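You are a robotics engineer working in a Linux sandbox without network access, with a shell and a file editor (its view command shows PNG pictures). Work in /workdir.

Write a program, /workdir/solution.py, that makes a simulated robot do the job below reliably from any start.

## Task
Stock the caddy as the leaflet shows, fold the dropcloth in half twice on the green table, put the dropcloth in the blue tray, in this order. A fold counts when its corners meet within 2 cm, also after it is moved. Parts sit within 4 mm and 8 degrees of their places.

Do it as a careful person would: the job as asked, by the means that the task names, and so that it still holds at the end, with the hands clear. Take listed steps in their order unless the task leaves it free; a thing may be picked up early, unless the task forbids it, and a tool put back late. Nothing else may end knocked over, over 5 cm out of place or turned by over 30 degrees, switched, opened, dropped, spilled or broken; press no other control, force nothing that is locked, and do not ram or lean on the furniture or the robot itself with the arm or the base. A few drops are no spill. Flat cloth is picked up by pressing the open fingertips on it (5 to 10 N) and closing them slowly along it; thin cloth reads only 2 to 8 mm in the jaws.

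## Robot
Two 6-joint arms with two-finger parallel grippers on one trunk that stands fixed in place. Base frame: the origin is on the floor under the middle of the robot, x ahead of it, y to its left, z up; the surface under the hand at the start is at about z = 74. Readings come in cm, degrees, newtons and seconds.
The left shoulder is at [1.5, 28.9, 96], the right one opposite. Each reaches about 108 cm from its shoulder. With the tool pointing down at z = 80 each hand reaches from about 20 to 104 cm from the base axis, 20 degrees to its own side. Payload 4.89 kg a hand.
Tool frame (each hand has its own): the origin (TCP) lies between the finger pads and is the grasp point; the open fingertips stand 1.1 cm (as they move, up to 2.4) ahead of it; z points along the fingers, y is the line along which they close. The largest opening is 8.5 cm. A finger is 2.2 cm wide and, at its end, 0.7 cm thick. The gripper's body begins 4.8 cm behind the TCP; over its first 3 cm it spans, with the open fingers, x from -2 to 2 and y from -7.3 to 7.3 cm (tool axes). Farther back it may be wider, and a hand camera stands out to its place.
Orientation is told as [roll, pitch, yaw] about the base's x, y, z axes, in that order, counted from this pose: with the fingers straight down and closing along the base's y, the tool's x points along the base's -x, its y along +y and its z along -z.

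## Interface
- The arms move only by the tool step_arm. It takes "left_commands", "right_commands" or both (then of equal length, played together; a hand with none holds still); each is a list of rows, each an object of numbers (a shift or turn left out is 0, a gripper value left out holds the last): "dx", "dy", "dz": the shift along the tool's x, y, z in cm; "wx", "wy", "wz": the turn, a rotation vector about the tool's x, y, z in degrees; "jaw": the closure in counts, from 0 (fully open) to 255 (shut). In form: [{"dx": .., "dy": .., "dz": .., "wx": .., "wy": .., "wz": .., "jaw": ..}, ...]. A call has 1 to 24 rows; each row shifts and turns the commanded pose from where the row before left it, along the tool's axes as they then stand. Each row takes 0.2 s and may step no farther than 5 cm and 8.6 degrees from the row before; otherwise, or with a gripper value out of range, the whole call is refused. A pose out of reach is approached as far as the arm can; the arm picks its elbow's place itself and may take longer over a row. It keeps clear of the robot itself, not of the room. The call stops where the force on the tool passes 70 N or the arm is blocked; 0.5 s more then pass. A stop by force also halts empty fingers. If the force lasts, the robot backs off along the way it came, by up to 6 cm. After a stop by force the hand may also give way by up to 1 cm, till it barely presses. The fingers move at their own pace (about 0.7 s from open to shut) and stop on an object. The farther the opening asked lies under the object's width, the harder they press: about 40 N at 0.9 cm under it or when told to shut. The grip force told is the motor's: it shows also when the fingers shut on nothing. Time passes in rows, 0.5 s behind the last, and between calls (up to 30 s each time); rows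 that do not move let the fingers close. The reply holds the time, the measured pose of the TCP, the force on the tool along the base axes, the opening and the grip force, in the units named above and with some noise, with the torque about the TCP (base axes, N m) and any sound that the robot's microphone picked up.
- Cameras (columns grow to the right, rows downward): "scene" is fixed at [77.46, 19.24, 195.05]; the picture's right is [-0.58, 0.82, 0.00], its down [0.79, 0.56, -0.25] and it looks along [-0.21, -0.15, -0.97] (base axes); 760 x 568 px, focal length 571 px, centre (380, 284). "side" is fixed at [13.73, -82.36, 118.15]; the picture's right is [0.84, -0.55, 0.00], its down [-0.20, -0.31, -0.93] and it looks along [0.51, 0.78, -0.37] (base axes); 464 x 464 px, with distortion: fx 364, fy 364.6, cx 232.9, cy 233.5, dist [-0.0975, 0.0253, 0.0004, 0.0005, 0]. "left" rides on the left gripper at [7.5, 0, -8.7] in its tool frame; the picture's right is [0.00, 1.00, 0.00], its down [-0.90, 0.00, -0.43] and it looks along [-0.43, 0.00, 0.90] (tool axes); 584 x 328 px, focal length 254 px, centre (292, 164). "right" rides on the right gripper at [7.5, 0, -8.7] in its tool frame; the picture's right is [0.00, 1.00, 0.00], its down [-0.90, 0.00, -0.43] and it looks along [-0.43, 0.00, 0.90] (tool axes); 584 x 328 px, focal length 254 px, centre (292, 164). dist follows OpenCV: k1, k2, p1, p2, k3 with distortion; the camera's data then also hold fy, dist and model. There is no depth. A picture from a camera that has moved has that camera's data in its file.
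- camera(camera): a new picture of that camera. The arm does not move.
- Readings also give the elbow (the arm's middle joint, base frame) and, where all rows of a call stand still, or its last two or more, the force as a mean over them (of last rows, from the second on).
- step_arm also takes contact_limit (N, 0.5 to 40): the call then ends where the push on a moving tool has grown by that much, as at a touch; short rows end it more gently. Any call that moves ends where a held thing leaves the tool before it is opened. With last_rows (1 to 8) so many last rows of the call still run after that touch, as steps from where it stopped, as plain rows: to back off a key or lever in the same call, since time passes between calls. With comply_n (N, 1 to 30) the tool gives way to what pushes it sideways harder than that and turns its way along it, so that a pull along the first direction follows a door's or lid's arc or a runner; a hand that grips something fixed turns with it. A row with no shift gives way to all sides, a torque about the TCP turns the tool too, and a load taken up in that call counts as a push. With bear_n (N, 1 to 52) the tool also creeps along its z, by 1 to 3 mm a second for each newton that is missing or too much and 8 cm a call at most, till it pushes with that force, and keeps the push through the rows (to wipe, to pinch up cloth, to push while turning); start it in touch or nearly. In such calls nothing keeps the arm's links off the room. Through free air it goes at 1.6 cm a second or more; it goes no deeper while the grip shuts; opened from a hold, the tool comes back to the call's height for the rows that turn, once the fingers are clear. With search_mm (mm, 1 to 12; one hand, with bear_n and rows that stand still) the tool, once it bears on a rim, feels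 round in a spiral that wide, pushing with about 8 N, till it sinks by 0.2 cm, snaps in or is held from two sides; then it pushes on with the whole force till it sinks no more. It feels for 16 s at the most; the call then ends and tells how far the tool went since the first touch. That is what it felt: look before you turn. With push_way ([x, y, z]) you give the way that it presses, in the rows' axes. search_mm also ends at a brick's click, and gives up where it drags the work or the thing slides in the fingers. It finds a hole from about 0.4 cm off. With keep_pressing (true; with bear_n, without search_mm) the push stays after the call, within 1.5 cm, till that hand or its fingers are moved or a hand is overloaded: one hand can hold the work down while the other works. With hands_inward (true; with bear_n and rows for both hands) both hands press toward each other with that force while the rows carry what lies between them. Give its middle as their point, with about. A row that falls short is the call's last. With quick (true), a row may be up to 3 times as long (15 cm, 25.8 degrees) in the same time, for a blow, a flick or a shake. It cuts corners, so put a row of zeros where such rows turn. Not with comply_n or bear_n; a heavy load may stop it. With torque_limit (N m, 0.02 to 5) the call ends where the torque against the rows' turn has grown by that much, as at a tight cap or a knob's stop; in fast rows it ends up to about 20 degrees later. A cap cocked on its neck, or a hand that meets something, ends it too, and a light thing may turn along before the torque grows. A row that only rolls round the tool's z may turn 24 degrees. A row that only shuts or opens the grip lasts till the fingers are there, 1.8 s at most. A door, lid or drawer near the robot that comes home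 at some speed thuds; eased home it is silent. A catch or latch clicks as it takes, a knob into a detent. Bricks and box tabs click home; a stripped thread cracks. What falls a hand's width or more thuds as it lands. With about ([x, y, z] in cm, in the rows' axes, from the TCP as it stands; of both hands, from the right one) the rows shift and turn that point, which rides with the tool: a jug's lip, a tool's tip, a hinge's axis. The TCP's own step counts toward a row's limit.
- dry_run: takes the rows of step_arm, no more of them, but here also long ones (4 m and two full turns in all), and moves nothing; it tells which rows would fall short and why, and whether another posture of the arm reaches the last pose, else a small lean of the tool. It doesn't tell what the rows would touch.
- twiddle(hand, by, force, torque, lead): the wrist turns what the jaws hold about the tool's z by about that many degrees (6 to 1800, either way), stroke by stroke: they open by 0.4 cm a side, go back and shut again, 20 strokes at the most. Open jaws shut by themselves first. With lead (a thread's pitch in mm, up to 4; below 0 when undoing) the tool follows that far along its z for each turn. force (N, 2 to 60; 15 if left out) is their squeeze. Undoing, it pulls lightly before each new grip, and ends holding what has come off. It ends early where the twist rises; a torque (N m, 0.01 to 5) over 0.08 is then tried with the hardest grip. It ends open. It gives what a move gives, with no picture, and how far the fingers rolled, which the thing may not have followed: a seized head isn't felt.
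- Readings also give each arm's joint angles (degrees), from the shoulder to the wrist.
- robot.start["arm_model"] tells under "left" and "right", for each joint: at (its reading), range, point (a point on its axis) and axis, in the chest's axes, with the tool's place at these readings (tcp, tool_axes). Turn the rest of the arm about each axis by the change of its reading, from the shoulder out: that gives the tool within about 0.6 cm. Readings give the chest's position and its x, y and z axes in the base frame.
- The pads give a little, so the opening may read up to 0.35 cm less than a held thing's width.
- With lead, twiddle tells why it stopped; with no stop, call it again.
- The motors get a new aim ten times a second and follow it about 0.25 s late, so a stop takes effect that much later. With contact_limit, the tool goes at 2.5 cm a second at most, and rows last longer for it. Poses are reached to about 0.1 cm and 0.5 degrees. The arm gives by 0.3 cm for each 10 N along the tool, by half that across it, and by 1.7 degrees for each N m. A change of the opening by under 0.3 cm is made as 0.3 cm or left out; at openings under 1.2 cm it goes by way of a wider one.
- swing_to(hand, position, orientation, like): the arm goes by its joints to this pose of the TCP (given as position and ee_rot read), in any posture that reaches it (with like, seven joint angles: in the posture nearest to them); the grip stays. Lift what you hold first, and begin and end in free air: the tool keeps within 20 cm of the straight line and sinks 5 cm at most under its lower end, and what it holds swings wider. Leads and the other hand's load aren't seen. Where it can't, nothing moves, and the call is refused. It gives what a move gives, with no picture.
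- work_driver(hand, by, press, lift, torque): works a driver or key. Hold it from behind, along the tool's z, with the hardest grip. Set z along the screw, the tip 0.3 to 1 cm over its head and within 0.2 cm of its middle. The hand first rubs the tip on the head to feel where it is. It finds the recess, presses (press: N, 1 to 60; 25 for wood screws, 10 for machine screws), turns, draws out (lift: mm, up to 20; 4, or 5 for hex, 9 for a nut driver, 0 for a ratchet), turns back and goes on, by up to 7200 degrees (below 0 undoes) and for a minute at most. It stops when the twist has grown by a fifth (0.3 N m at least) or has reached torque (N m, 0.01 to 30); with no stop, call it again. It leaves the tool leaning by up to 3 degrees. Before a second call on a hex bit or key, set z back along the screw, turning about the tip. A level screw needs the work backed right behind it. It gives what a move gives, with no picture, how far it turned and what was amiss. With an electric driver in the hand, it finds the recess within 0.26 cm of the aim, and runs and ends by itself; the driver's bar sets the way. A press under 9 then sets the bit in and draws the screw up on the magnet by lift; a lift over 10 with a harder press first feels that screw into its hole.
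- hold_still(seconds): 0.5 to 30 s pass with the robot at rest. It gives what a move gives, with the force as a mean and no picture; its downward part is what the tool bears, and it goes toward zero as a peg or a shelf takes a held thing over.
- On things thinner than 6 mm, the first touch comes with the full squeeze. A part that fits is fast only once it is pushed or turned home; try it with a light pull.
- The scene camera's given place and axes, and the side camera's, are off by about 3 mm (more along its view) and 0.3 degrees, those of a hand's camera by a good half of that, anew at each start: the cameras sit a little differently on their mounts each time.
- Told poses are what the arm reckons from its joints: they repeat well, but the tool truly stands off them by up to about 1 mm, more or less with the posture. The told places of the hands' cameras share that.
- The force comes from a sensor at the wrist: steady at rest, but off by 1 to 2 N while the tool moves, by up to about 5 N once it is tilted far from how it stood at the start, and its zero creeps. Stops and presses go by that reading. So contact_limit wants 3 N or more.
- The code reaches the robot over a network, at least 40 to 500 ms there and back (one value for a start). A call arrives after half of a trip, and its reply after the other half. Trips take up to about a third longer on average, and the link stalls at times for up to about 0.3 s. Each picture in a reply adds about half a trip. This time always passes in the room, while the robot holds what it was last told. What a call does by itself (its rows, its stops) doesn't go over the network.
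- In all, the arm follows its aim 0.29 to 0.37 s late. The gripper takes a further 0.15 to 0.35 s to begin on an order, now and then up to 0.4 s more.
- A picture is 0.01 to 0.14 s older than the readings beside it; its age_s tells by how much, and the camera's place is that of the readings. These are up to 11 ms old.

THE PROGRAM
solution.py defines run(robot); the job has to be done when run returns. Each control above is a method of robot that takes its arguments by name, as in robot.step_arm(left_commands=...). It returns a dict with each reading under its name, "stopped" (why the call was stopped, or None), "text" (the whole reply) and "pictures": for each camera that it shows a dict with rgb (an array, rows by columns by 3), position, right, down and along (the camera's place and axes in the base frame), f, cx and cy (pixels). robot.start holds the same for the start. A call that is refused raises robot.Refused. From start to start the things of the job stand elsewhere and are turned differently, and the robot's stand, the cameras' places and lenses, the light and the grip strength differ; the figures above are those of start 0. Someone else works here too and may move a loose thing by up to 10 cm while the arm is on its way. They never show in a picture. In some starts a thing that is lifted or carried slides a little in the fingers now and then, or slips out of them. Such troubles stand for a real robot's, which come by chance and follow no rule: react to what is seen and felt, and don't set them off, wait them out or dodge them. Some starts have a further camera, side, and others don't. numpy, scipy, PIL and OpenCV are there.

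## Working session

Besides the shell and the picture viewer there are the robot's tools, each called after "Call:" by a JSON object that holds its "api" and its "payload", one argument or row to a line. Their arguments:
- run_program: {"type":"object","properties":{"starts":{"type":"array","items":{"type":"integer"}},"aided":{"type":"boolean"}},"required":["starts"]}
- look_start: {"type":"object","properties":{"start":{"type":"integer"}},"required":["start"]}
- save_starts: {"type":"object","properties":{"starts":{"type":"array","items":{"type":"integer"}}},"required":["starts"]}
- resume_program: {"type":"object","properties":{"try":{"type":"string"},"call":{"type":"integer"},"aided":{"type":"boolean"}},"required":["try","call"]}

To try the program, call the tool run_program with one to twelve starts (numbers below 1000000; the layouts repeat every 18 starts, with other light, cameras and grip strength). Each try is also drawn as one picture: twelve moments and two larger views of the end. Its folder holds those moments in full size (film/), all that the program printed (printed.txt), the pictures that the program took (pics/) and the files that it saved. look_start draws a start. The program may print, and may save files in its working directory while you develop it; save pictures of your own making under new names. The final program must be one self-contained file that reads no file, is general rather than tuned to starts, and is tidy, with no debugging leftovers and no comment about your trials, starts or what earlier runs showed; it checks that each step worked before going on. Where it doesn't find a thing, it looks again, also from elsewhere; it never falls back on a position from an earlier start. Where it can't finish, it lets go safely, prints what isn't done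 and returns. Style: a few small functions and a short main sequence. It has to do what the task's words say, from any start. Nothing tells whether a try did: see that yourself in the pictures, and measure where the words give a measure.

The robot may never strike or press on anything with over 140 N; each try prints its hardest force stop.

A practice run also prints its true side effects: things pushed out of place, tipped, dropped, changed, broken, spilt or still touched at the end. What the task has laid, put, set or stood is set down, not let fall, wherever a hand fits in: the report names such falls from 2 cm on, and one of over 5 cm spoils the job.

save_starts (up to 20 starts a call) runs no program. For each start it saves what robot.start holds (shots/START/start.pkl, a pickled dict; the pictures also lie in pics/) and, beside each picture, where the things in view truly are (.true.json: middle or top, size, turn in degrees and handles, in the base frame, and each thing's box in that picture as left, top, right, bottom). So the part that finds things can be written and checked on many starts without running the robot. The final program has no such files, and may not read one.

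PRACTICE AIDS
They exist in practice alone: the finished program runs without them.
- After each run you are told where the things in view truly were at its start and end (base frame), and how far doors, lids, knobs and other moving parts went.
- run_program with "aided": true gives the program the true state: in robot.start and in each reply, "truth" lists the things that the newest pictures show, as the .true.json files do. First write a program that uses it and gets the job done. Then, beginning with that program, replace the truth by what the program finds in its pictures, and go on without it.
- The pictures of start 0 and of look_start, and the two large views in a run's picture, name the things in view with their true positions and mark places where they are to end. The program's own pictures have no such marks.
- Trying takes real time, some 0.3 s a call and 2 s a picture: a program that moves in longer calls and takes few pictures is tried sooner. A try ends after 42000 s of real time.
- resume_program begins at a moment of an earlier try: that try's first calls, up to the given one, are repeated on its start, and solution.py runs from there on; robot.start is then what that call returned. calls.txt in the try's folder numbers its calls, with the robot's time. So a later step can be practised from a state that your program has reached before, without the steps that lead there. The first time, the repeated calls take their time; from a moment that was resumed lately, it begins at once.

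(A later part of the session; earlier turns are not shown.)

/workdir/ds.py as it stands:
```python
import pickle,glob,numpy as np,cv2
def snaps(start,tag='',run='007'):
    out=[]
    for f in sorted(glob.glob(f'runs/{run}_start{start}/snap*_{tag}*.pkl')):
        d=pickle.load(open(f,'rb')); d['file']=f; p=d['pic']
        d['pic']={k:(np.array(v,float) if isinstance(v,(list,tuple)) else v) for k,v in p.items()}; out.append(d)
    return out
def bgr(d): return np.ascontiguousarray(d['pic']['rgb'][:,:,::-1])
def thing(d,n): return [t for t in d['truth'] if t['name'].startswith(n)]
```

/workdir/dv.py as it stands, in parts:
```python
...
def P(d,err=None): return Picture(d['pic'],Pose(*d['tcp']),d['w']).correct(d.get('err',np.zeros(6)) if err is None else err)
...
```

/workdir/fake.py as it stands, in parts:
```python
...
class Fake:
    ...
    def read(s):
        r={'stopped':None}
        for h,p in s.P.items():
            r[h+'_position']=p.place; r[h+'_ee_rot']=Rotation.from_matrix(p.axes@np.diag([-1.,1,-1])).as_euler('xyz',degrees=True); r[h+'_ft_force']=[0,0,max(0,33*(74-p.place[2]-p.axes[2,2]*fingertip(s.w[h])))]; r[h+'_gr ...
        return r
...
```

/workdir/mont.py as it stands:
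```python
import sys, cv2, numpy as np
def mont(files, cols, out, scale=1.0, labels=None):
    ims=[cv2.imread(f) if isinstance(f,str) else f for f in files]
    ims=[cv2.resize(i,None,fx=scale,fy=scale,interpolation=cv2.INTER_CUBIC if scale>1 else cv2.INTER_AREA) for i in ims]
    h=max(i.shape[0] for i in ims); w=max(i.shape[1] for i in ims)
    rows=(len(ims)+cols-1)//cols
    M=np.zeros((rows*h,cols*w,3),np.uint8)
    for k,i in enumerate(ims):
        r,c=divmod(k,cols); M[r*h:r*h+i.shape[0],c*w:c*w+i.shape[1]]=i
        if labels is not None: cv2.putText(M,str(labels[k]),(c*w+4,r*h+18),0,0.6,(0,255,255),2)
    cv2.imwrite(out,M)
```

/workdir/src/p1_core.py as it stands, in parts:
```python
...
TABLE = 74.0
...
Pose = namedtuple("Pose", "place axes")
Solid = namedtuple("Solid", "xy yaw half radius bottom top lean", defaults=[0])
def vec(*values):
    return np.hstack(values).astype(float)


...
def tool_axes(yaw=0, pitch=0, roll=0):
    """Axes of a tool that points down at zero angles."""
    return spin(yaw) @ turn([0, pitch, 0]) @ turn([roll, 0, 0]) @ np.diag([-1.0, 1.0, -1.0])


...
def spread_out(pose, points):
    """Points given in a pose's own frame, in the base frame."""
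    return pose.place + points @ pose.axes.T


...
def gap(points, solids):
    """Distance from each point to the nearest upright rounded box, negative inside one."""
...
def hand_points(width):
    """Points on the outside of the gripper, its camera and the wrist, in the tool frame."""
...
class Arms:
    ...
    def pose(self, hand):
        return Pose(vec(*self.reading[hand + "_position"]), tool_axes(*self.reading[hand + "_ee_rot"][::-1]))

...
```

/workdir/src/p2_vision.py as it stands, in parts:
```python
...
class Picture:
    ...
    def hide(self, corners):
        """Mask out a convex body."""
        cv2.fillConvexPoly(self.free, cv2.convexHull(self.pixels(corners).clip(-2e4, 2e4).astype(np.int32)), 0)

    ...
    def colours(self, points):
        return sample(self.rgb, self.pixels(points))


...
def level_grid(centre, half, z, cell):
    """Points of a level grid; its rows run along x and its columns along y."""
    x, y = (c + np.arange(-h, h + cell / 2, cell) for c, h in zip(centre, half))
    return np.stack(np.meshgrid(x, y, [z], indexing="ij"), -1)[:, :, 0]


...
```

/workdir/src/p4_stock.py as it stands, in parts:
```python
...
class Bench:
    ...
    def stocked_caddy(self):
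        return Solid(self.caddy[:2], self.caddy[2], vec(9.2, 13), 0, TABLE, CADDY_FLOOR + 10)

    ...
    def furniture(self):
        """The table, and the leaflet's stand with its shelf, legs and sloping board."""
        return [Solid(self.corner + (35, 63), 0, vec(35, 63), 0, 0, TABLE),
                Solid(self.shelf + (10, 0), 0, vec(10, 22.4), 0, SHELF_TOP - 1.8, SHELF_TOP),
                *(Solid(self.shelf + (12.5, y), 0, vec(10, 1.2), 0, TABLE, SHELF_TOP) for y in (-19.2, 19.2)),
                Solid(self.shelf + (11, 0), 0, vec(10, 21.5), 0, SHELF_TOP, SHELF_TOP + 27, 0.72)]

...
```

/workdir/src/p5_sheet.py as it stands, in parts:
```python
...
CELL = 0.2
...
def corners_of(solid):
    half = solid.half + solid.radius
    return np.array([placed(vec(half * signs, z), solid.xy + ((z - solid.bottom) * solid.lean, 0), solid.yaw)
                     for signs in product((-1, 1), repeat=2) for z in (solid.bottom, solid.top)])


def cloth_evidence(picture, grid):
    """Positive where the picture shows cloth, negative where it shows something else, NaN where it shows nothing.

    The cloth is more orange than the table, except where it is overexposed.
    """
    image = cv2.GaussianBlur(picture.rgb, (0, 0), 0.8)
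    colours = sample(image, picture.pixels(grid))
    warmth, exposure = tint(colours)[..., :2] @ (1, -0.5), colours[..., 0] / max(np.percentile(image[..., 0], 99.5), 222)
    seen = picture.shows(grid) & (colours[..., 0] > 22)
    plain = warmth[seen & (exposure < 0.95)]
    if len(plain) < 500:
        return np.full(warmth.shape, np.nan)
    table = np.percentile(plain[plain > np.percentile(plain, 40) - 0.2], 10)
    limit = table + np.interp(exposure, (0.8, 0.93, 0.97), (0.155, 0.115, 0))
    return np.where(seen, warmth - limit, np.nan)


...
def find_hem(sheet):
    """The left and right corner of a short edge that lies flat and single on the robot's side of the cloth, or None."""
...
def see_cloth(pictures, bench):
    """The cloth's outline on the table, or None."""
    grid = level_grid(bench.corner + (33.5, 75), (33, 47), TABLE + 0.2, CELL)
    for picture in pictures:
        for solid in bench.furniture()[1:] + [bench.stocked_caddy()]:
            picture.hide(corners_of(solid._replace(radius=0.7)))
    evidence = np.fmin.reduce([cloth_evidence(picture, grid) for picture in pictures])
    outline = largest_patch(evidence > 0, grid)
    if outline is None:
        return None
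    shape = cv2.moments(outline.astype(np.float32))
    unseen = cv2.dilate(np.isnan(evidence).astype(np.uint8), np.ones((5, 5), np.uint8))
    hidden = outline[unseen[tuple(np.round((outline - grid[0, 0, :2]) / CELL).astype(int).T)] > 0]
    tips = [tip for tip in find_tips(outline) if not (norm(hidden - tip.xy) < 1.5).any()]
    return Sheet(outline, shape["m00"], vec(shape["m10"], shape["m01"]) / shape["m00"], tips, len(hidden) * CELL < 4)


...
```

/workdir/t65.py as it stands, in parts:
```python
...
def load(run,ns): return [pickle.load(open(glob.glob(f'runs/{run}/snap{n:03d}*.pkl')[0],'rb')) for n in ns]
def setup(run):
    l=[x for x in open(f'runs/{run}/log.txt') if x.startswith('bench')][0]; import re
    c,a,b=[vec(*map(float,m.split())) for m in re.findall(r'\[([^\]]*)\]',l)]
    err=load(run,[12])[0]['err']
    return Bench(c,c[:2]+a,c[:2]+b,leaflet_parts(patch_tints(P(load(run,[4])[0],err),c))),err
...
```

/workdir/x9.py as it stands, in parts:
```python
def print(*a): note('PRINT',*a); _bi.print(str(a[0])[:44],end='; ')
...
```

```bash
cd /workdir && grep -nE "^(sheet|hem|STATE|CLOTH seen|  snap .*seen|tray|PRINT)" runs/036_start155/log.txt | cut -c1-330 | sed -n 1,75p
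```

```text
225:tray ([63.28 49.7 ] 1.34 [14.79 10.86] 2 74.00 78.00 0)
230:CLOTH seen ((50.50 17.30 74.10) (64.10 4.60 75.80) (55.60 21.10 80.00) (51.80 30.90 74.10)) 0.19 82.60 sides [18.69 19.03 12.05 13.66] diag [ 8.68 29.08]
231:sheet 319.41 True (([63.54  5.07] 0.54) ([48.06 27.64] 1.00) ([51.75 30.49] 1.19) ([54.4   6.01] 1.02) ([61.1  29.07] 0.85)) False
233:STATE 0 False 
252:CLOTH seen ((63.90 14.40 74.30) (46.30 6.60 75.40) (56.30 8.80 74.10) (85.30 26.20 84.70)) 0.28 92.90 sides [19.28 10.32 35.44 26.56] diag [ 9.44 44.63]
253:sheet 598.63 False (([46.37  6.93] 0.74)) False
289:CLOTH seen ((43.80 18.80 74.10) (72.70 -15.50 80.30) (57.10 0.70 74.10) (72.90 36.90 77.00)) 0.60 82.40 sides [45.28 23.33 39.6  34.39] diag [22.46 52.5 ]
290:sheet 753.98 False (([44.   19.06] 0.16)) False
327:CLOTH seen ((70.00 29.50 80.30) (72.50 -14.00 74.50) (50.30 -19.90 74.10) (41.20 27.80 74.10)) 0.77 82.30 sides [43.96 22.97 48.56 29.51] diag [53.54 52.22]
328:sheet 1244.91 False (([41.57 27.51] 0.09)) False
364:CLOTH seen ((86.70 29.60 75.10) (39.40 35.60 74.10) (38.80 0.60 74.10) (82.10 0.00 76.50)) 0.90 79.90 sides [47.69 35.01 43.37 29.99] diag [56.   55.65]
365:sheet 1461.30 False (([38.85  0.92] 0.16) ([39.44 35.86] 0.49)) False
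366:hem [39.44 35.86] [38.85  0.92] (44.68 41.20)
378:CLOTH seen ((87.00 29.70 74.90) (39.40 35.60 74.10) (38.80 0.60 74.10) (82.80 -0.40 74.30)) 0.93 76.50 sides [47.97 35.01 44.01 30.4 ] diag [56.31 56.39]
379:sheet 1392.63 True (([46.67  1.09] 0.53) ([38.91  0.89] 0.09) ([86.27 -0.19] 0.24) ([87.48 33.41] 0.21) ([39.51 35.66] 0.49)) False
380:hem [39.51 35.66] [38.91  0.89] (45.11 8.54)
382:STATE 0 False 
403:CLOTH seen ((87.30 23.90 92.10) (49.80 13.70 74.10) (37.70 8.20 74.10) (72.00 6.30 74.10)) 0.36 93.60 sides [42.83 13.29 34.35 29.46] diag [55.05 23.4 ]
404:sheet 698.02 False (([71.88  6.69] 0.71) ([38.06  8.25] 0.60) ([42.48  3.89] 0.79) ([46.27 21.43] 1.05)) False
439:CLOTH seen ((69.90 39.40 77.60) (50.40 1.10 74.20) (71.50 -15.60 79.40) (51.30 24.60 74.10)) 0.47 82.10 sides [43.11 27.41 45.3  24.03] diag [55.05 23.52]
440:sheet 679.82 False (([51.28 24.48] 0.12) ([50.17  1.21] 0.30)) False
478:CLOTH seen ((39.00 36.40 74.10) (81.80 32.10 76.40) (84.00 -2.20 74.10) (36.10 1.00 74.10)) 0.91 79.60 sides [43.08 34.45 48.01 35.52] diag [59.29 55.33]
479:sheet 2176.64 False (([ 67.46 -24.91] 0.07) ([36.01  0.94] 0.14) ([38.97 36.71] 0.38) ([86.08 56.43] 0.85)) False
480:hem [38.97 36.71] [36.01  0.94] (31.03 19.97)
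500:CLOTH seen ((46.10 23.10 74.10) (82.40 21.70 89.50) (70.80 15.80 74.10) (39.60 4.80 74.10)) 0.42 92.50 sides [39.46 20.16 33.08 19.42] diag [25.76 48.52]
501:sheet 824.29 False (([39.51  4.86] 0.16) ([46.34 23.19] 0.19) ([46.85 -1.11] 1.12)) False
537:CLOTH seen ((52.20 -3.00 74.10) (74.10 28.50 77.20) (50.80 24.10 74.10) (72.20 -14.90 79.90)) 0.51 83.30 sides [38.49 23.91 44.86 23.98] diag [27.14 43.53]
538:sheet 657.88 False (([50.81 24.21] 0.15) ([51.98 -2.71] 0.27)) False
576:CLOTH seen ((82.30 30.80 76.40) (38.90 34.30 74.20) (36.80 -1.00 74.10) (86.50 0.60 74.10)) 0.90 79.70 sides [43.6  35.36 49.73 30.58] diag [55.56 58.32]
577:sheet 2125.03 False (([ 67.66 -24.91] 0.00) ([38.82 34.52] 0.21) ([36.56 -0.98] 0.15) ([86.64 55.28] 1.13)) False
578:hem [38.82 34.52] [36.56 -0.98] (29.76 19.09)
599:CLOTH seen ((82.70 21.30 89.90) (49.20 9.20 75.30) (40.90 1.50 74.10) (70.60 14.90 74.60)) 0.37 92.60 sides [38.49 11.39 32.59 20.53] diag [48.88 22.16]
600:sheet 699.72 False (([40.62  1.31] 0.43) ([44.34 22.11] 0.82)) False
636:CLOTH seen ((67.80 33.20 74.90) (49.90 2.80 74.30) (71.90 -14.00 79.50) (54.50 22.10 74.80)) 0.50 82.50 sides [35.28 28.17 40.35 17.32] diag [47.6  19.85]
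637:sheet 656.36 False (([67.94 36.9 ] 0.71) ([49.78  3.24] 0.23) ([54.63 22.76] 0.57)) False
674:CLOTH seen ((38.80 30.40 74.10) (82.00 31.40 76.40) (81.30 -2.40 74.30) (41.10 -4.70 74.10)) 0.88 79.90 sides [43.27 33.87 40.27 35.18] diag [53.69 54.6 ]
675:sheet 2047.71 False (([ 67.66 -24.91] 0.00) ([38.52 30.62] 0.37) ([40.51 -4.99] 0.39)) False
676:hem [38.52 30.62] [40.51 -4.99] (29.90 15.59)
696:CLOTH seen ((46.50 20.30 74.10) (82.70 22.00 89.40) (65.40 29.60 75.30) (40.40 6.30 74.20)) 0.43 92.70 sides [39.34 23.58 34.19 15.27] diag [21.1  47.61]
697:sheet 845.57 False (([46.8  20.41] 0.55) ([40.38  6.21] 0.19) ([66.2  32.67] 0.97) ([48.7  -1.51] 0.88)) False
732:CLOTH seen ((51.90 -3.60 74.10) (72.80 28.60 78.00) (50.90 23.70 74.10) (72.10 -15.00 79.80)) 0.50 83.00 sides [38.59 22.78 44.49 23.88] diag [27.32 43.64]
733:sheet 681.48 False (([51.65 -3.32] 0.21) ([50.63 23.86] 0.27)) False
770:CLOTH seen ((81.90 30.90 76.80) (38.00 33.50 74.30) (36.90 -1.60 74.10) (86.50 0.40 74.40)) 0.91 79.90 sides [44.05 35.12 49.64 30.94] diag [55.57 58.72]
771:sheet 2137.98 False (([37.82 33.71] 0.18) ([ 67.46 -24.91] 0.07) ([36.91 -1.71] 0.27) ([86.78 55.66] 1.19)) False
772:hem [37.82 33.71] [36.91 -1.71] (30.38 18.92)
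798:CLOTH seen ((92.00 23.10 77.70) (46.20 19.30 74.40) (37.10 11.80 74.10) (62.70 25.80 74.20)) 0.40 77.70 sides [46.08 11.8  29.18 29.63] diag [56.17 17.74]
799:sheet 437.25 True (([62.18  8.52] 0.91) ([46.2  16.09] 1.11) ([93.67 23.63] 1.01)) False
801:STATE 0 False 
823:CLOTH seen ((87.20 24.30 90.80) (56.10 4.40 74.90) (43.10 13.60 74.10) (67.70 21.50 74.30)) 0.38 93.90 sides [40.2  15.95 25.84 25.7 ] diag [48.35 20.67]
824:sheet 723.77 False (([42.97 13.64] 0.28) ([60.65 -1.04] 0.33)) False
859:CLOTH seen ((77.20 32.30 75.30) (56.80 3.90 74.30) (72.00 -14.40 80.50) (70.20 15.40 74.10)) 0.33 82.40 sides [34.98 24.58 30.53 18.33] diag [47.28 17.66]
860:sheet 208.22 False (([56.59  4.14] 0.07)) False
897:CLOTH seen ((40.80 22.30 74.10) (82.00 30.70 76.50) (80.00 1.50 74.30) (54.80 -9.40 74.10)) 0.71 79.80 sides [42.12 29.35 27.46 34.65] diag [44.38 48.51]
898:sheet 1210.12 False (([40.93 22.19] 0.33) ([54.77 -9.72] 0.22)) False
899:hem [40.93 22.19] [54.77 -9.72] (43.12 27.04)
927:CLOTH seen ((40.80 22.30 74.10) (84.00 30.70 74.40) (90.40 -1.20 74.60) (54.80 -9.40 74.10)) 0.78 76.90 sides [44.01 32.54 36.54 34.65] diag [54.89 49.61]
928:sheet 1342.95 False (([87.98 31.79] 0.53) ([40.99 22.27] 0.28) ([55.23 -9.18] 0.27)) False
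929:hem [40.99 22.27] [55.23 -9.18] (29.76 33.25)
931:STATE 0 True 
957:PRINT dropcloth: the fingers did not get a clean hold of it
986:CLOTH seen ((41.20 21.30 74.10) (84.00 30.70 74.40) (90.70 -1.10 75.00) (57.60 -9.70 74.10)) 0.76 77.00 sides [43.82 32.5  34.21 35.07] diag [54.34 48.26]
987:sheet 1107.18 False (([87.95 31.73] 0.44) ([41.66 21.05] 1.14) ([57.92 -9.57] 0.26) ([46.29 15.03] 0.48)) False
989:STATE 0 False 
```

```bash
cd /workdir && cat t45.py; cat dev.py; cat xc.py; cat x9.py
```

```text
exec(open('dv.py').read())
import sys
# usage: ncols zoom run:snap ...  full frames
ims=[]; z=float(sys.argv[2])
for a in sys.argv[3:]:
    run,ns=a.split(':')
    for n in ns.split(','):
        f=glob.glob(f'runs/{run}*/snap{int(n):03d}*.pkl')[0]; d=pickle.load(open(f,'rb')); im=bgr(d); p=P(d)
        im=(255*(im/255)**0.75).astype(np.uint8); im=cv2.resize(im,None,fx=z,fy=z,interpolation=cv2.INTER_AREA if z<1 else cv2.INTER_CUBIC)
        for t in thing(d,'dropcloth'):
            for u,v in p.pixels(np.array(t['own_corners'])): cv2.circle(im,(int(u*z),int(v*z)),3,(255,0,255),1)
        cv2.putText(im,'%s %s %s %s w%.2f'%(run[-3:],n,d['tag'],d['hand'][0],d['w']),(4,14),0,0.5,(255,255,255)); ims.append(im)
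n=int(sys.argv[1])
while len(ims)%n: ims.append(ims[0]*0)
cv2.imwrite('v/a.png',np.vstack([np.hstack(ims[i:i+n]) for i in range(0,len(ims),n)]))

# dev hooks
import pickle as _pk, time as _tm, sys as _sys, builtins as _bi
np.set_printoptions(precision=2,suppress=True,linewidth=200)
_LOG=open('log.txt','w',buffering=1); _T0=_tm.time(); _N=[0]
def _f(x):
    if isinstance(x,(float,np.floating)): return f'{x:.2f}'
    if isinstance(x,(list,tuple)): return '('+' '.join(map(_f,x))+')'
    return str(x)
def _who():
    f=_sys._getframe(2); n=[]
    while f and len(n)<2:
        c=f.f_code.co_name
        if c not in('send','follow','go','move','feel','grip','look','view','_look','<listcomp>','rise'): n.append(c)
        f=f.f_back
    return n[0]
def note(*a):
    if isinstance(a[0],dict) and 'stopped' in a[0]:
        r=a[0]
        for h in a[1]: _bi.print('  >',_who(),h[0],len(a[1][h]),r[h+'_position'],r[h+'_ee_rot'],'F',r[h+'_ft_force'],'w',r[h+'_grip_width'],r[h+'_grip_force'],'t',r['time_s'],round(_tm.time()-_T0),(r['stopped'] or '')[:110],file=_LOG)
    else: _bi.print(*map(_f,a),file=_LOG)
def print(*a): _bi.print(*a); note('PRINT',*a)
def _look(self,hand):
    r=self.robot.camera(camera=hand); d=r['pictures'][hand]; _N[0]+=1; tag=_who(); self.truth=r.get('truth')
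    _pk.dump(dict(pic=d,truth=r.get('truth'),tcp=tuple(self.pose(hand)),w=self.width(hand),tag=tag,hand=hand,err=self.camera_error[hand]),open(f'snap{_N[0]:03d}_{tag}.pkl','wb'))
    note('  snap',_N[0],tag,hand[0])
    return Picture(d,self.pose(hand),self.width(hand)).correct(self.camera_error[hand])
Arms.look=_look
_reaches=Arms.reaches
def _r(self,ways):
    ok=_reaches(self,ways)
    if not ok: note('  unreachable',[(h[0],[p.place for p in w]) for h,w in ways.items()])
    return ok
Arms.reaches=_r
import traceback
V=dict(pics=('taut','shaken'))
def begin(robot):
    if 'left_position' not in robot.start: robot.start=robot.hold_still(seconds=0.5)
    return Arms(robot)
def truth(arms,tag=''):
    for t in getattr(arms,'truth',None) or []:
        if t['name']=='dropcloth':
            c=np.array(t['own_corners']); note('CLOTH',tag,c.tolist(),t['lies_open'],t['top_z'],'sides',norm(c-np.roll(c,-1,0)),'diag',norm(c[:2]-c[2:])); return c
def peek(arms,hands,tag,n=2):
    if tag in V['pics']:
        for h in list(hands)[:n]: arms.look(h)
        truth(arms,tag)
    return ''
def score(arms,done):
    V['pics']=('taut','shaken')
    c=truth(arms,'state')
    if c is None or not done: return ''
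    D=norm(c[:,None]-c); A=D.max(); np.fill_diagonal(D,99); e=D.min(1).max() if done==1 else A
    _bi.print('F%d %.1f'%(done,e),end='; '); return 'ERR%d %.2f'%(done,e)
def with_pics(f):
    def g(*a): V['pics']=('pinched','hung','fin'); return f(*a)
    return g
fold_lengthwise,fold_across,put_in_tray=map(with_pics,(fold_lengthwise,fold_across,put_in_tray))
def print(*a): note('PRINT',*a); _bi.print(str(a[0])[:44],end='; ')
def print(*a): note('PRINT',*a); _bi.print(str(a[0])[:44],end='; ')
BUDGET=185*60
class Late(Exception): pass
_choose=choose
def choose(arms,bench,plans):
    V['kind']=k=plans.__name__
    if _tm.time()-_T0>BUDGET+(20*60 if k in('folding_plans','carrying_plans','spreading_plans') else 0): raise Late()
    p=_choose(arms,bench,plans)
    if p: _bi.print(k[0],end='')
    return p
_stow=stow_cloth
def stow_cloth(arms,bench):
    note('STOCKED',[p.seated for p in bench.parts]); _stow(arms,bench); score(arms,3); _bi.print('DONE',end='; '); note('DONE',[(t['name'],t.get('centre'),t.get('yaw')) for t in arms.truth if 'tray' in t['name']],bench.tray)
    if _tm.time()-_T0<BUDGET-75*60:
        _stow(arms,bench); score(arms,3); _bi.print('DONE2')
_run=run
def run(robot):
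    try: _run(robot)
    except Late: _bi.print('late')
    except Exception as e: note('EXC',traceback.format_exc()); _bi.print('EXC',repr(e)[:90])
```

```bash
cd /workdir && sed -n '470,481p;374,382p' runs/036_start155/log.txt | cut -c1-200; cat t65.py; cat dv.py; python3 t45.py 2 1.0 036_start155:58,59,60,61,70,71
```

```text
  > look_down l 3 [70.68, 22.91, 113.56] [-0.2, 15.0, -0.3] F [-0.4, -0.3, -0.5] w 1.47 0.0 t 495.1 3761 
  > look_down r 3 [70.58, -7.04, 113.62] [0.3, 14.9, -0.1] F [-1.3, -0.7, -1.0] w 1.44 0.1 t 495.1 3761 
  snap 62 look_down l
  snap 63 look_down r
CLOTH seen ((87.00 29.70 74.90) (39.40 35.60 74.10) (38.80 0.60 74.10) (82.80 -0.40 74.30)) 0.93 76.50 sides [47.97 35.01 44.01 30.4 ] diag [56.31 56.39]
sheet 1392.63 True (([46.67  1.09] 0.53) ([38.91  0.89] 0.09) ([86.27 -0.19] 0.24) ([87.48 33.41] 0.21) ([39.51 35.66] 0.49)) False
hem [39.51 35.66] [38.91  0.89] (45.11 8.54)
CLOTH state ((87.00 29.70 74.90) (39.40 35.60 74.10) (38.80 0.60 74.10) (82.80 -0.40 74.30)) 0.93 76.50 sides [47.97 35.01 44.01 30.4 ] diag [56.31 56.39]
STATE 0 False 
RELEASE ((r [82.96 -0.31] 4.00 0.19))
  > let_go_of_cloth r 1 [82.85, -0.45, 80.47] [-0.1, 0.1, -0.2] F [0.5, -0.9, 0.6] w 3.2 0.0 t 629.4 5278 
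  > let_go_of_cloth r 8 [82.66, -0.52, 97.23] [2.9, -5.1, -0.3] F [0.6, -0.9, 0.6] w 4.51 0.0 t 631.8 5315 
  unreachable ((r ([ 66.82   3.   117.56])))
  > look_down r 8 [59.04, 3.0, 118.5] [-0.2, 4.7, -0.3] F [-0.1, -1.1, -0.4] w 1.54 0.0 t 634.5 5358 
  snap 70 look_down r
  > look_down r 3 [47.73, 2.96, 117.51] [0.0, 14.7, -0.3] F [-0.5, -1.6, -0.7] w 1.54 0.1 t 636.2 5386 
  snap 71 look_down r
CLOTH seen ((39.00 36.40 74.10) (81.80 32.10 76.40) (84.00 -2.20 74.10) (36.10 1.00 74.10)) 0.91 79.60 sides [43.08 34.45 48.01 35.52] diag [59.29 55.33]
sheet 2176.64 False (([ 67.46 -24.91] 0.07) ([36.01  0.94] 0.14) ([38.97 36.71] 0.38) ([86.08 56.43] 0.85)) False
hem [38.97 36.71] [36.01  0.94] (31.03 19.97)
edge? [72.25 37.35] 2.73 12.82 10.71 7.90 0.79
exec(open('dv.py').read())
def load(run,ns): return [pickle.load(open(glob.glob(f'runs/{run}/snap{n:03d}*.pkl')[0],'rb')) for n in ns]
def setup(run):
    l=[x for x in open(f'runs/{run}/log.txt') if x.startswith('bench')][0]; import re
    c,a,b=[vec(*map(float,m.split())) for m in re.findall(r'\[([^\]]*)\]',l)]
    err=load(run,[12])[0]['err']
    return Bench(c,c[:2]+a,c[:2]+b,leaflet_parts(patch_tints(P(load(run,[4])[0],err),c))),err
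if __name__=='__main__':
    run='016_start69'; bench,err=setup(run); pics=[P(d,err) for d in load(run,range(18,23))]; part=bench.parts[2]
    low, high = bench.corner + (2.6, -1), vec(bench.shelf[0] + 2, bench.caddy[1] + 45)
    for k,(s,xy,yaw) in enumerate(best_matches(pics,(low+high)/2,(high-low)/2,0.2,BOTTLE.top+(0,0,TABLE),(0,),200)):
        if norm(xy-(46.2,-30.7))<1.5 or k in(0,69): print(k,s,xy)
    spots=spread_out(Pose(vec(46.2,-30.7,TABLE),np.eye(3)),BOTTLE.spots[:,0])
    for p in pics:
        if p.shows(spots).any(): c=np.median(p.colours(spots),0); print(c,tint(c),part.tint,norm((tint(c)-part.tint)/BOTTLE.tolerance))
import glob
def note(*a): pass
for f in sorted(glob.glob('/workdir/src/p[1-8]*.py')): exec(compile(open(f).read(),f,'exec'))
from ds import *
from mont import mont
import time
np.set_printoptions(precision=2,suppress=True,linewidth=200)
def P(d,err=None): return Picture(d['pic'],Pose(*d['tcp']),d['w']).correct(d.get('err',np.zeros(6)) if err is None else err)
def draw(pic,edges,solids=(),gain=1,s=2,col=(0,0,255),im=None):
    if im is None: im=cv2.resize((np.clip(pic.rgb[:,:,::-1]*gain/255,0,1)**0.7*255).astype(np.uint8),None,fx=s,fy=s,interpolation=cv2.INTER_CUBIC)
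    for u,v in pic.pixels(edges[pic.shows(edges[:,0],solids),0]): cv2.circle(im,(int(u*s*16-8),int(v*s*16-8)),10,col,-1,cv2.LINE_AA,4)
    return im
def bench_at(cx,cy): return Bench(vec(cx,cy,0),vec(cx-13.4,cy-19.9),vec(cx+35.8,cy+3),[])
def show_sheet(pics,bench,sheet=None,c=None,half=(30,36),cell=0.15,marks=()):
    grid=level_grid(bench.corner+(30,62),half,TABLE+0.2,cell)
    acc=np.zeros(grid.shape); n=np.zeros(grid.shape[:2])
    for p in pics:
        s=p.shows(grid); acc+=p.colours(grid)*s[...,None]; n+=s
    im=np.ascontiguousarray((acc/np.maximum(n,1)[...,None]).astype(np.uint8)[:,:,::-1])
    px=lambda xy:tuple(int(v) for v in ((xy[:2]-grid[0,0,:2])/cell)[::-1])
    if sheet:
        for q in sheet.outline[::3]: cv2.circle(im,px(q),0,(0,0,255))
        for t in sheet.tips: cv2.line(im,px(t.xy),px(t.xy+3*t.inward),(255,0,0),1); cv2.putText(im,'%d'%(t.quality*100),px(t.xy-2*t.inward),0,0.4,(0,255,255))
        cv2.putText(im,'%d %s'%(sheet.area,sheet.whole),(4,14),0,0.45,(255,255,255))
    if c is not None:
        for k,q in enumerate(c): cv2.circle(im,px(vec(*q)),3,(255,0,255),1)
    for q in marks: cv2.circle(im,px(vec(*q)),6,(0,255,0),2)
    return im
```

View /workdir/v/a.png

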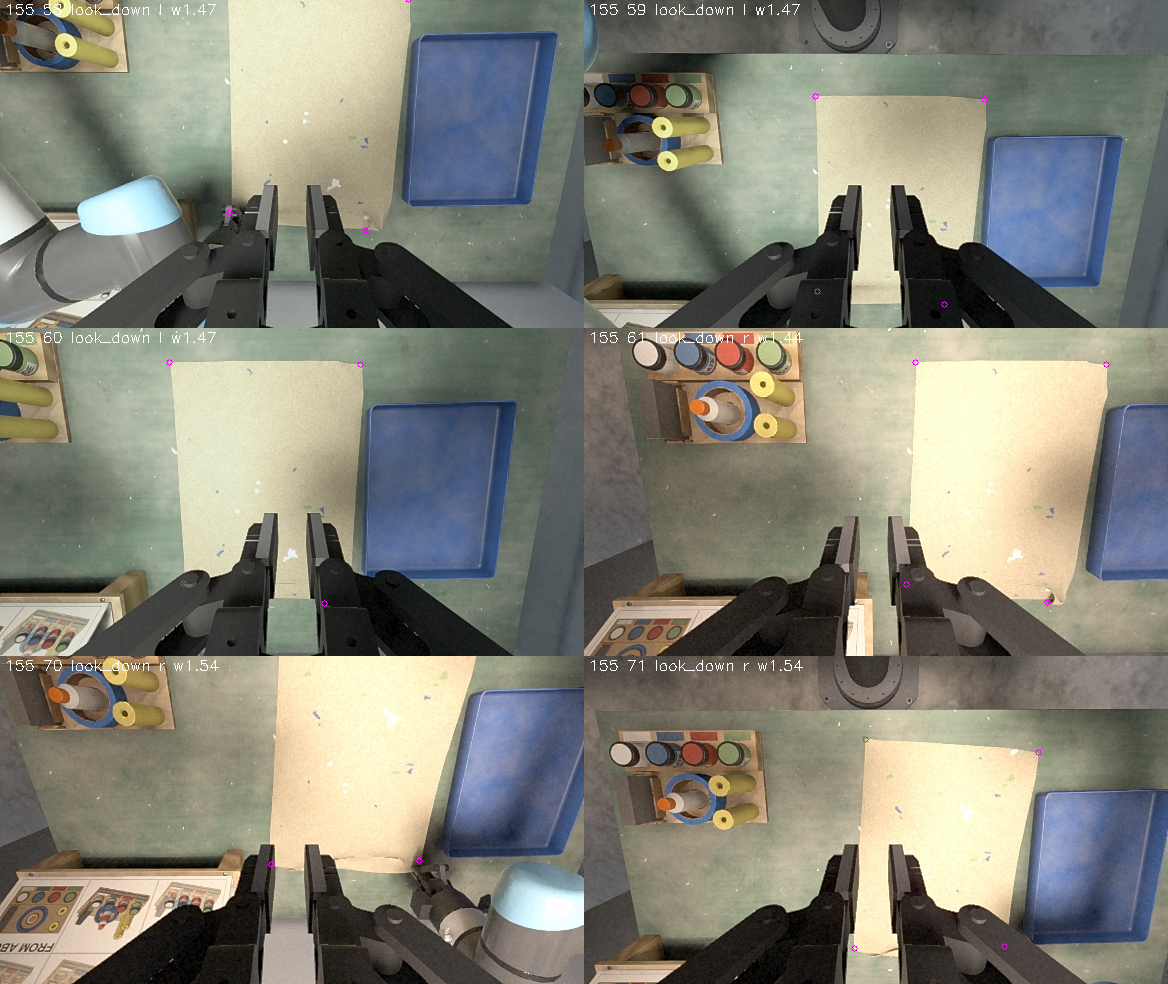

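```bash
cd /workdir && cat > t75.py <<'E'
exec(open('t65.py').read().split("if __name__")[0])
import sys
run=sys.argv[1]; bench,err=setup(run); ims=[]
for d in load(run,map(int,sys.argv[2].split(','))):
    p=P(d); grid = level_grid(bench.corner + (33.5, 75), (33, 47), TABLE + 0.2, CELL)
    for solid in bench.furniture()[1:] + [bench.stocked_caddy()]: p.hide(corners_of(solid._replace(radius=0.7)))
    e=cloth_evidence(p,grid); c=p.colours(grid).astype(np.uint8)[:,:,::-1].copy(); c[np.isnan(e)]//=4
    h=cv2.applyColorMap(np.clip(128+np.nan_to_num(e)*600,0,255).astype(np.uint8),cv2.COLORMAP_JET); h[np.isnan(e)]=0
    for k in cv2.findContours((e>0).astype(np.uint8),cv2.RETR_LIST,cv2.CHAIN_APPROX_NONE)[0]:
        if len(k)>60: cv2.drawContours(c,[k],-1,(0,0,255),1)
    ims.append(np.vstack([c,h]))
cv2.imwrite('v/a.png',np.hstack(ims))
E
python3 t75.py 036_start155 60,61,70,71; grep -n "def tint" -A8 src/p2_vision.py
```

```text
(no output)
```

View /workdir/v/a.png

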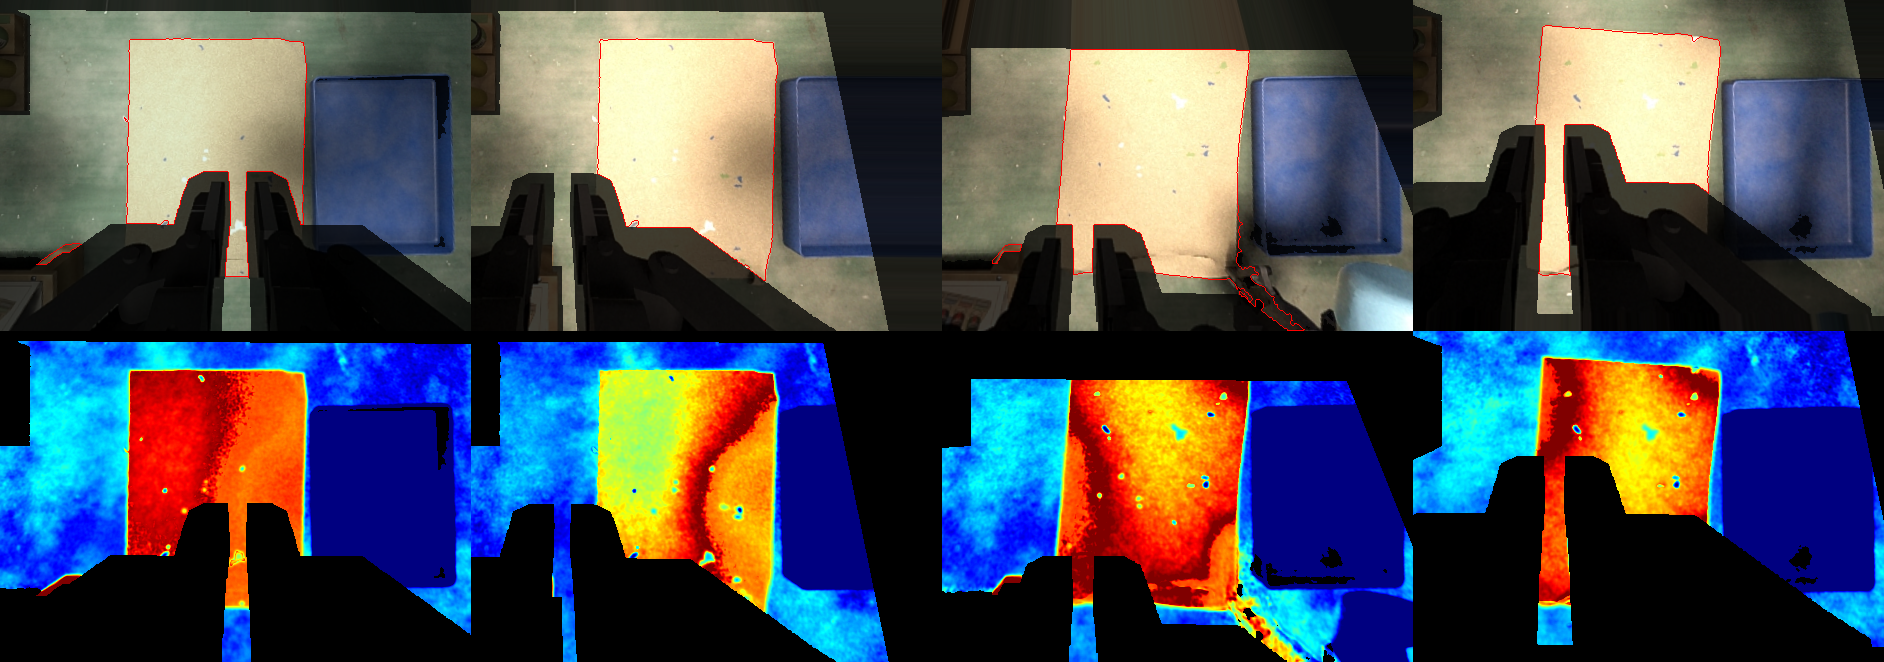

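```bash
cd /workdir && cat > t76.py <<'E'
exec(open('t65.py').read().split("if __name__")[0])
import sys,re
def sightings(run):
    L=open(f'runs/{run}/log.txt').read().split('\n'); cur=[]; pose={}; tray=None
    for l in L:
        m=re.match(r'  > \S+ (\w) \d+ (\[.*?\]) (\[.*?\])',l)
        if m: pose[m.group(1)]=Pose(vec(*eval(m.group(2))),tool_axes(*eval(m.group(3))[::-1]))
        if l.startswith('tray'):
            a=list(map(float,re.findall(r'-?\d+\.?\d*',l))); tray=Solid(vec(a[0],a[1]),a[2],vec(a[3],a[4])-0.6,2,74,78); cur=[]
        if l.startswith('  snap') and 'look_down' in l and tray: cur.append((int(l.split()[1]),l.split()[3]))
        if l.startswith('CLOTH seen'): op=float(l.split('))')[1].split()[0])
        if l.startswith('IN TRAY'): cur=[]
        if l.startswith('sheet'):
            hands={h for _,h in cur}; holder=pose['l' if 'r' in hands else 'r'] if len(hands)==1 else None
            yield [n for n,_ in cur],holder,tray,float(l.split()[1]),op; cur=[]
def redo(run,bench,ns,holder,tray):
    bench.tray=tray; pics=[P(d) for d in load(run,ns)]
    if holder:
        for p in pics: p.hide(spread_out(holder,hand_points(1)))
    return pics,see_cloth(pics,bench)
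if __name__=='__main__':
  for s in sys.argv[2:]:
    run=f'{sys.argv[1]}_start{s}'; bench,err=setup(run); out=[]
    for ns,holder,tray,area,op in sightings(run):
        pics,sh=redo(run,bench,ns,holder,tray); a=sh.area if sh else 0
        hem=sh is not None and find_hem(sh) is not None
        if abs(a-area)>25 or (op>0.8 and not hem): out.append('%s %d>%d o%.2f %s'%(ns[0],area,a,op,'HEM' if hem else ''))
    print(s,'; '.join(out),flush=True)
E
python3 - <<'E'
s=open('/workdir/src/p5_sheet.py').read()
s=s.replace('''def cloth_evidence(picture, grid):
    """Positive where the picture shows cloth, negative where it shows something else, NaN where it shows nothing.
''','''def cloth_evidence(picture, grid, off_tray):
    """Positive where the picture shows cloth, negative where it shows something else, NaN where it shows nothing.
''')
s=s.replace("plain = warmth[seen & (exposure < 0.95)]","plain = warmth[seen & off_tray & (exposure < 0.95)]")
s=s.replace("np.interp(exposure, (0.8, 0.93, 0.97), (0.155, 0.115, 0))","np.interp(exposure, (0.8, 0.93, 0.97, 0.99), (0.155, 0.115, 0, -0.1))")
s=s.replace("    evidence = np.fmin.reduce([cloth_evidence(picture, grid) for picture in pictures])","    off_tray = gap(grid, [bench.tray]) > 2\n    evidence = np.fmin.reduce([cloth_evidence(picture, grid, off_tray) for picture in pictures])")
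open('/workdir/src/p5_sheet.py','w').write(s)
E
(python3 t76.py 036 150 151 153 154 155 156 > /tmp/a.txt 2>&1 &  python3 t76.py 036 157 158 159 160 161 > /tmp/b.txt 2>&1; wait); cat /tmp/a.txt /tmp/b.txt
```

```text
150 62 1412>1408 o0.86 
151 
153 
154 
155 60 1392>1649 o0.93 HEM; 70 2176>1607 o0.91 HEM; 78 2125>1549 o0.90 HEM; 86 2047>1503 o0.88 HEM; 94 2137>1562 o0.91 HEM; 96 437>692 o0.40 ; 120 1107>1314 o0.76 
156 
157 
158 
159 
160 57 1396>1395 o0.85 
161 
```

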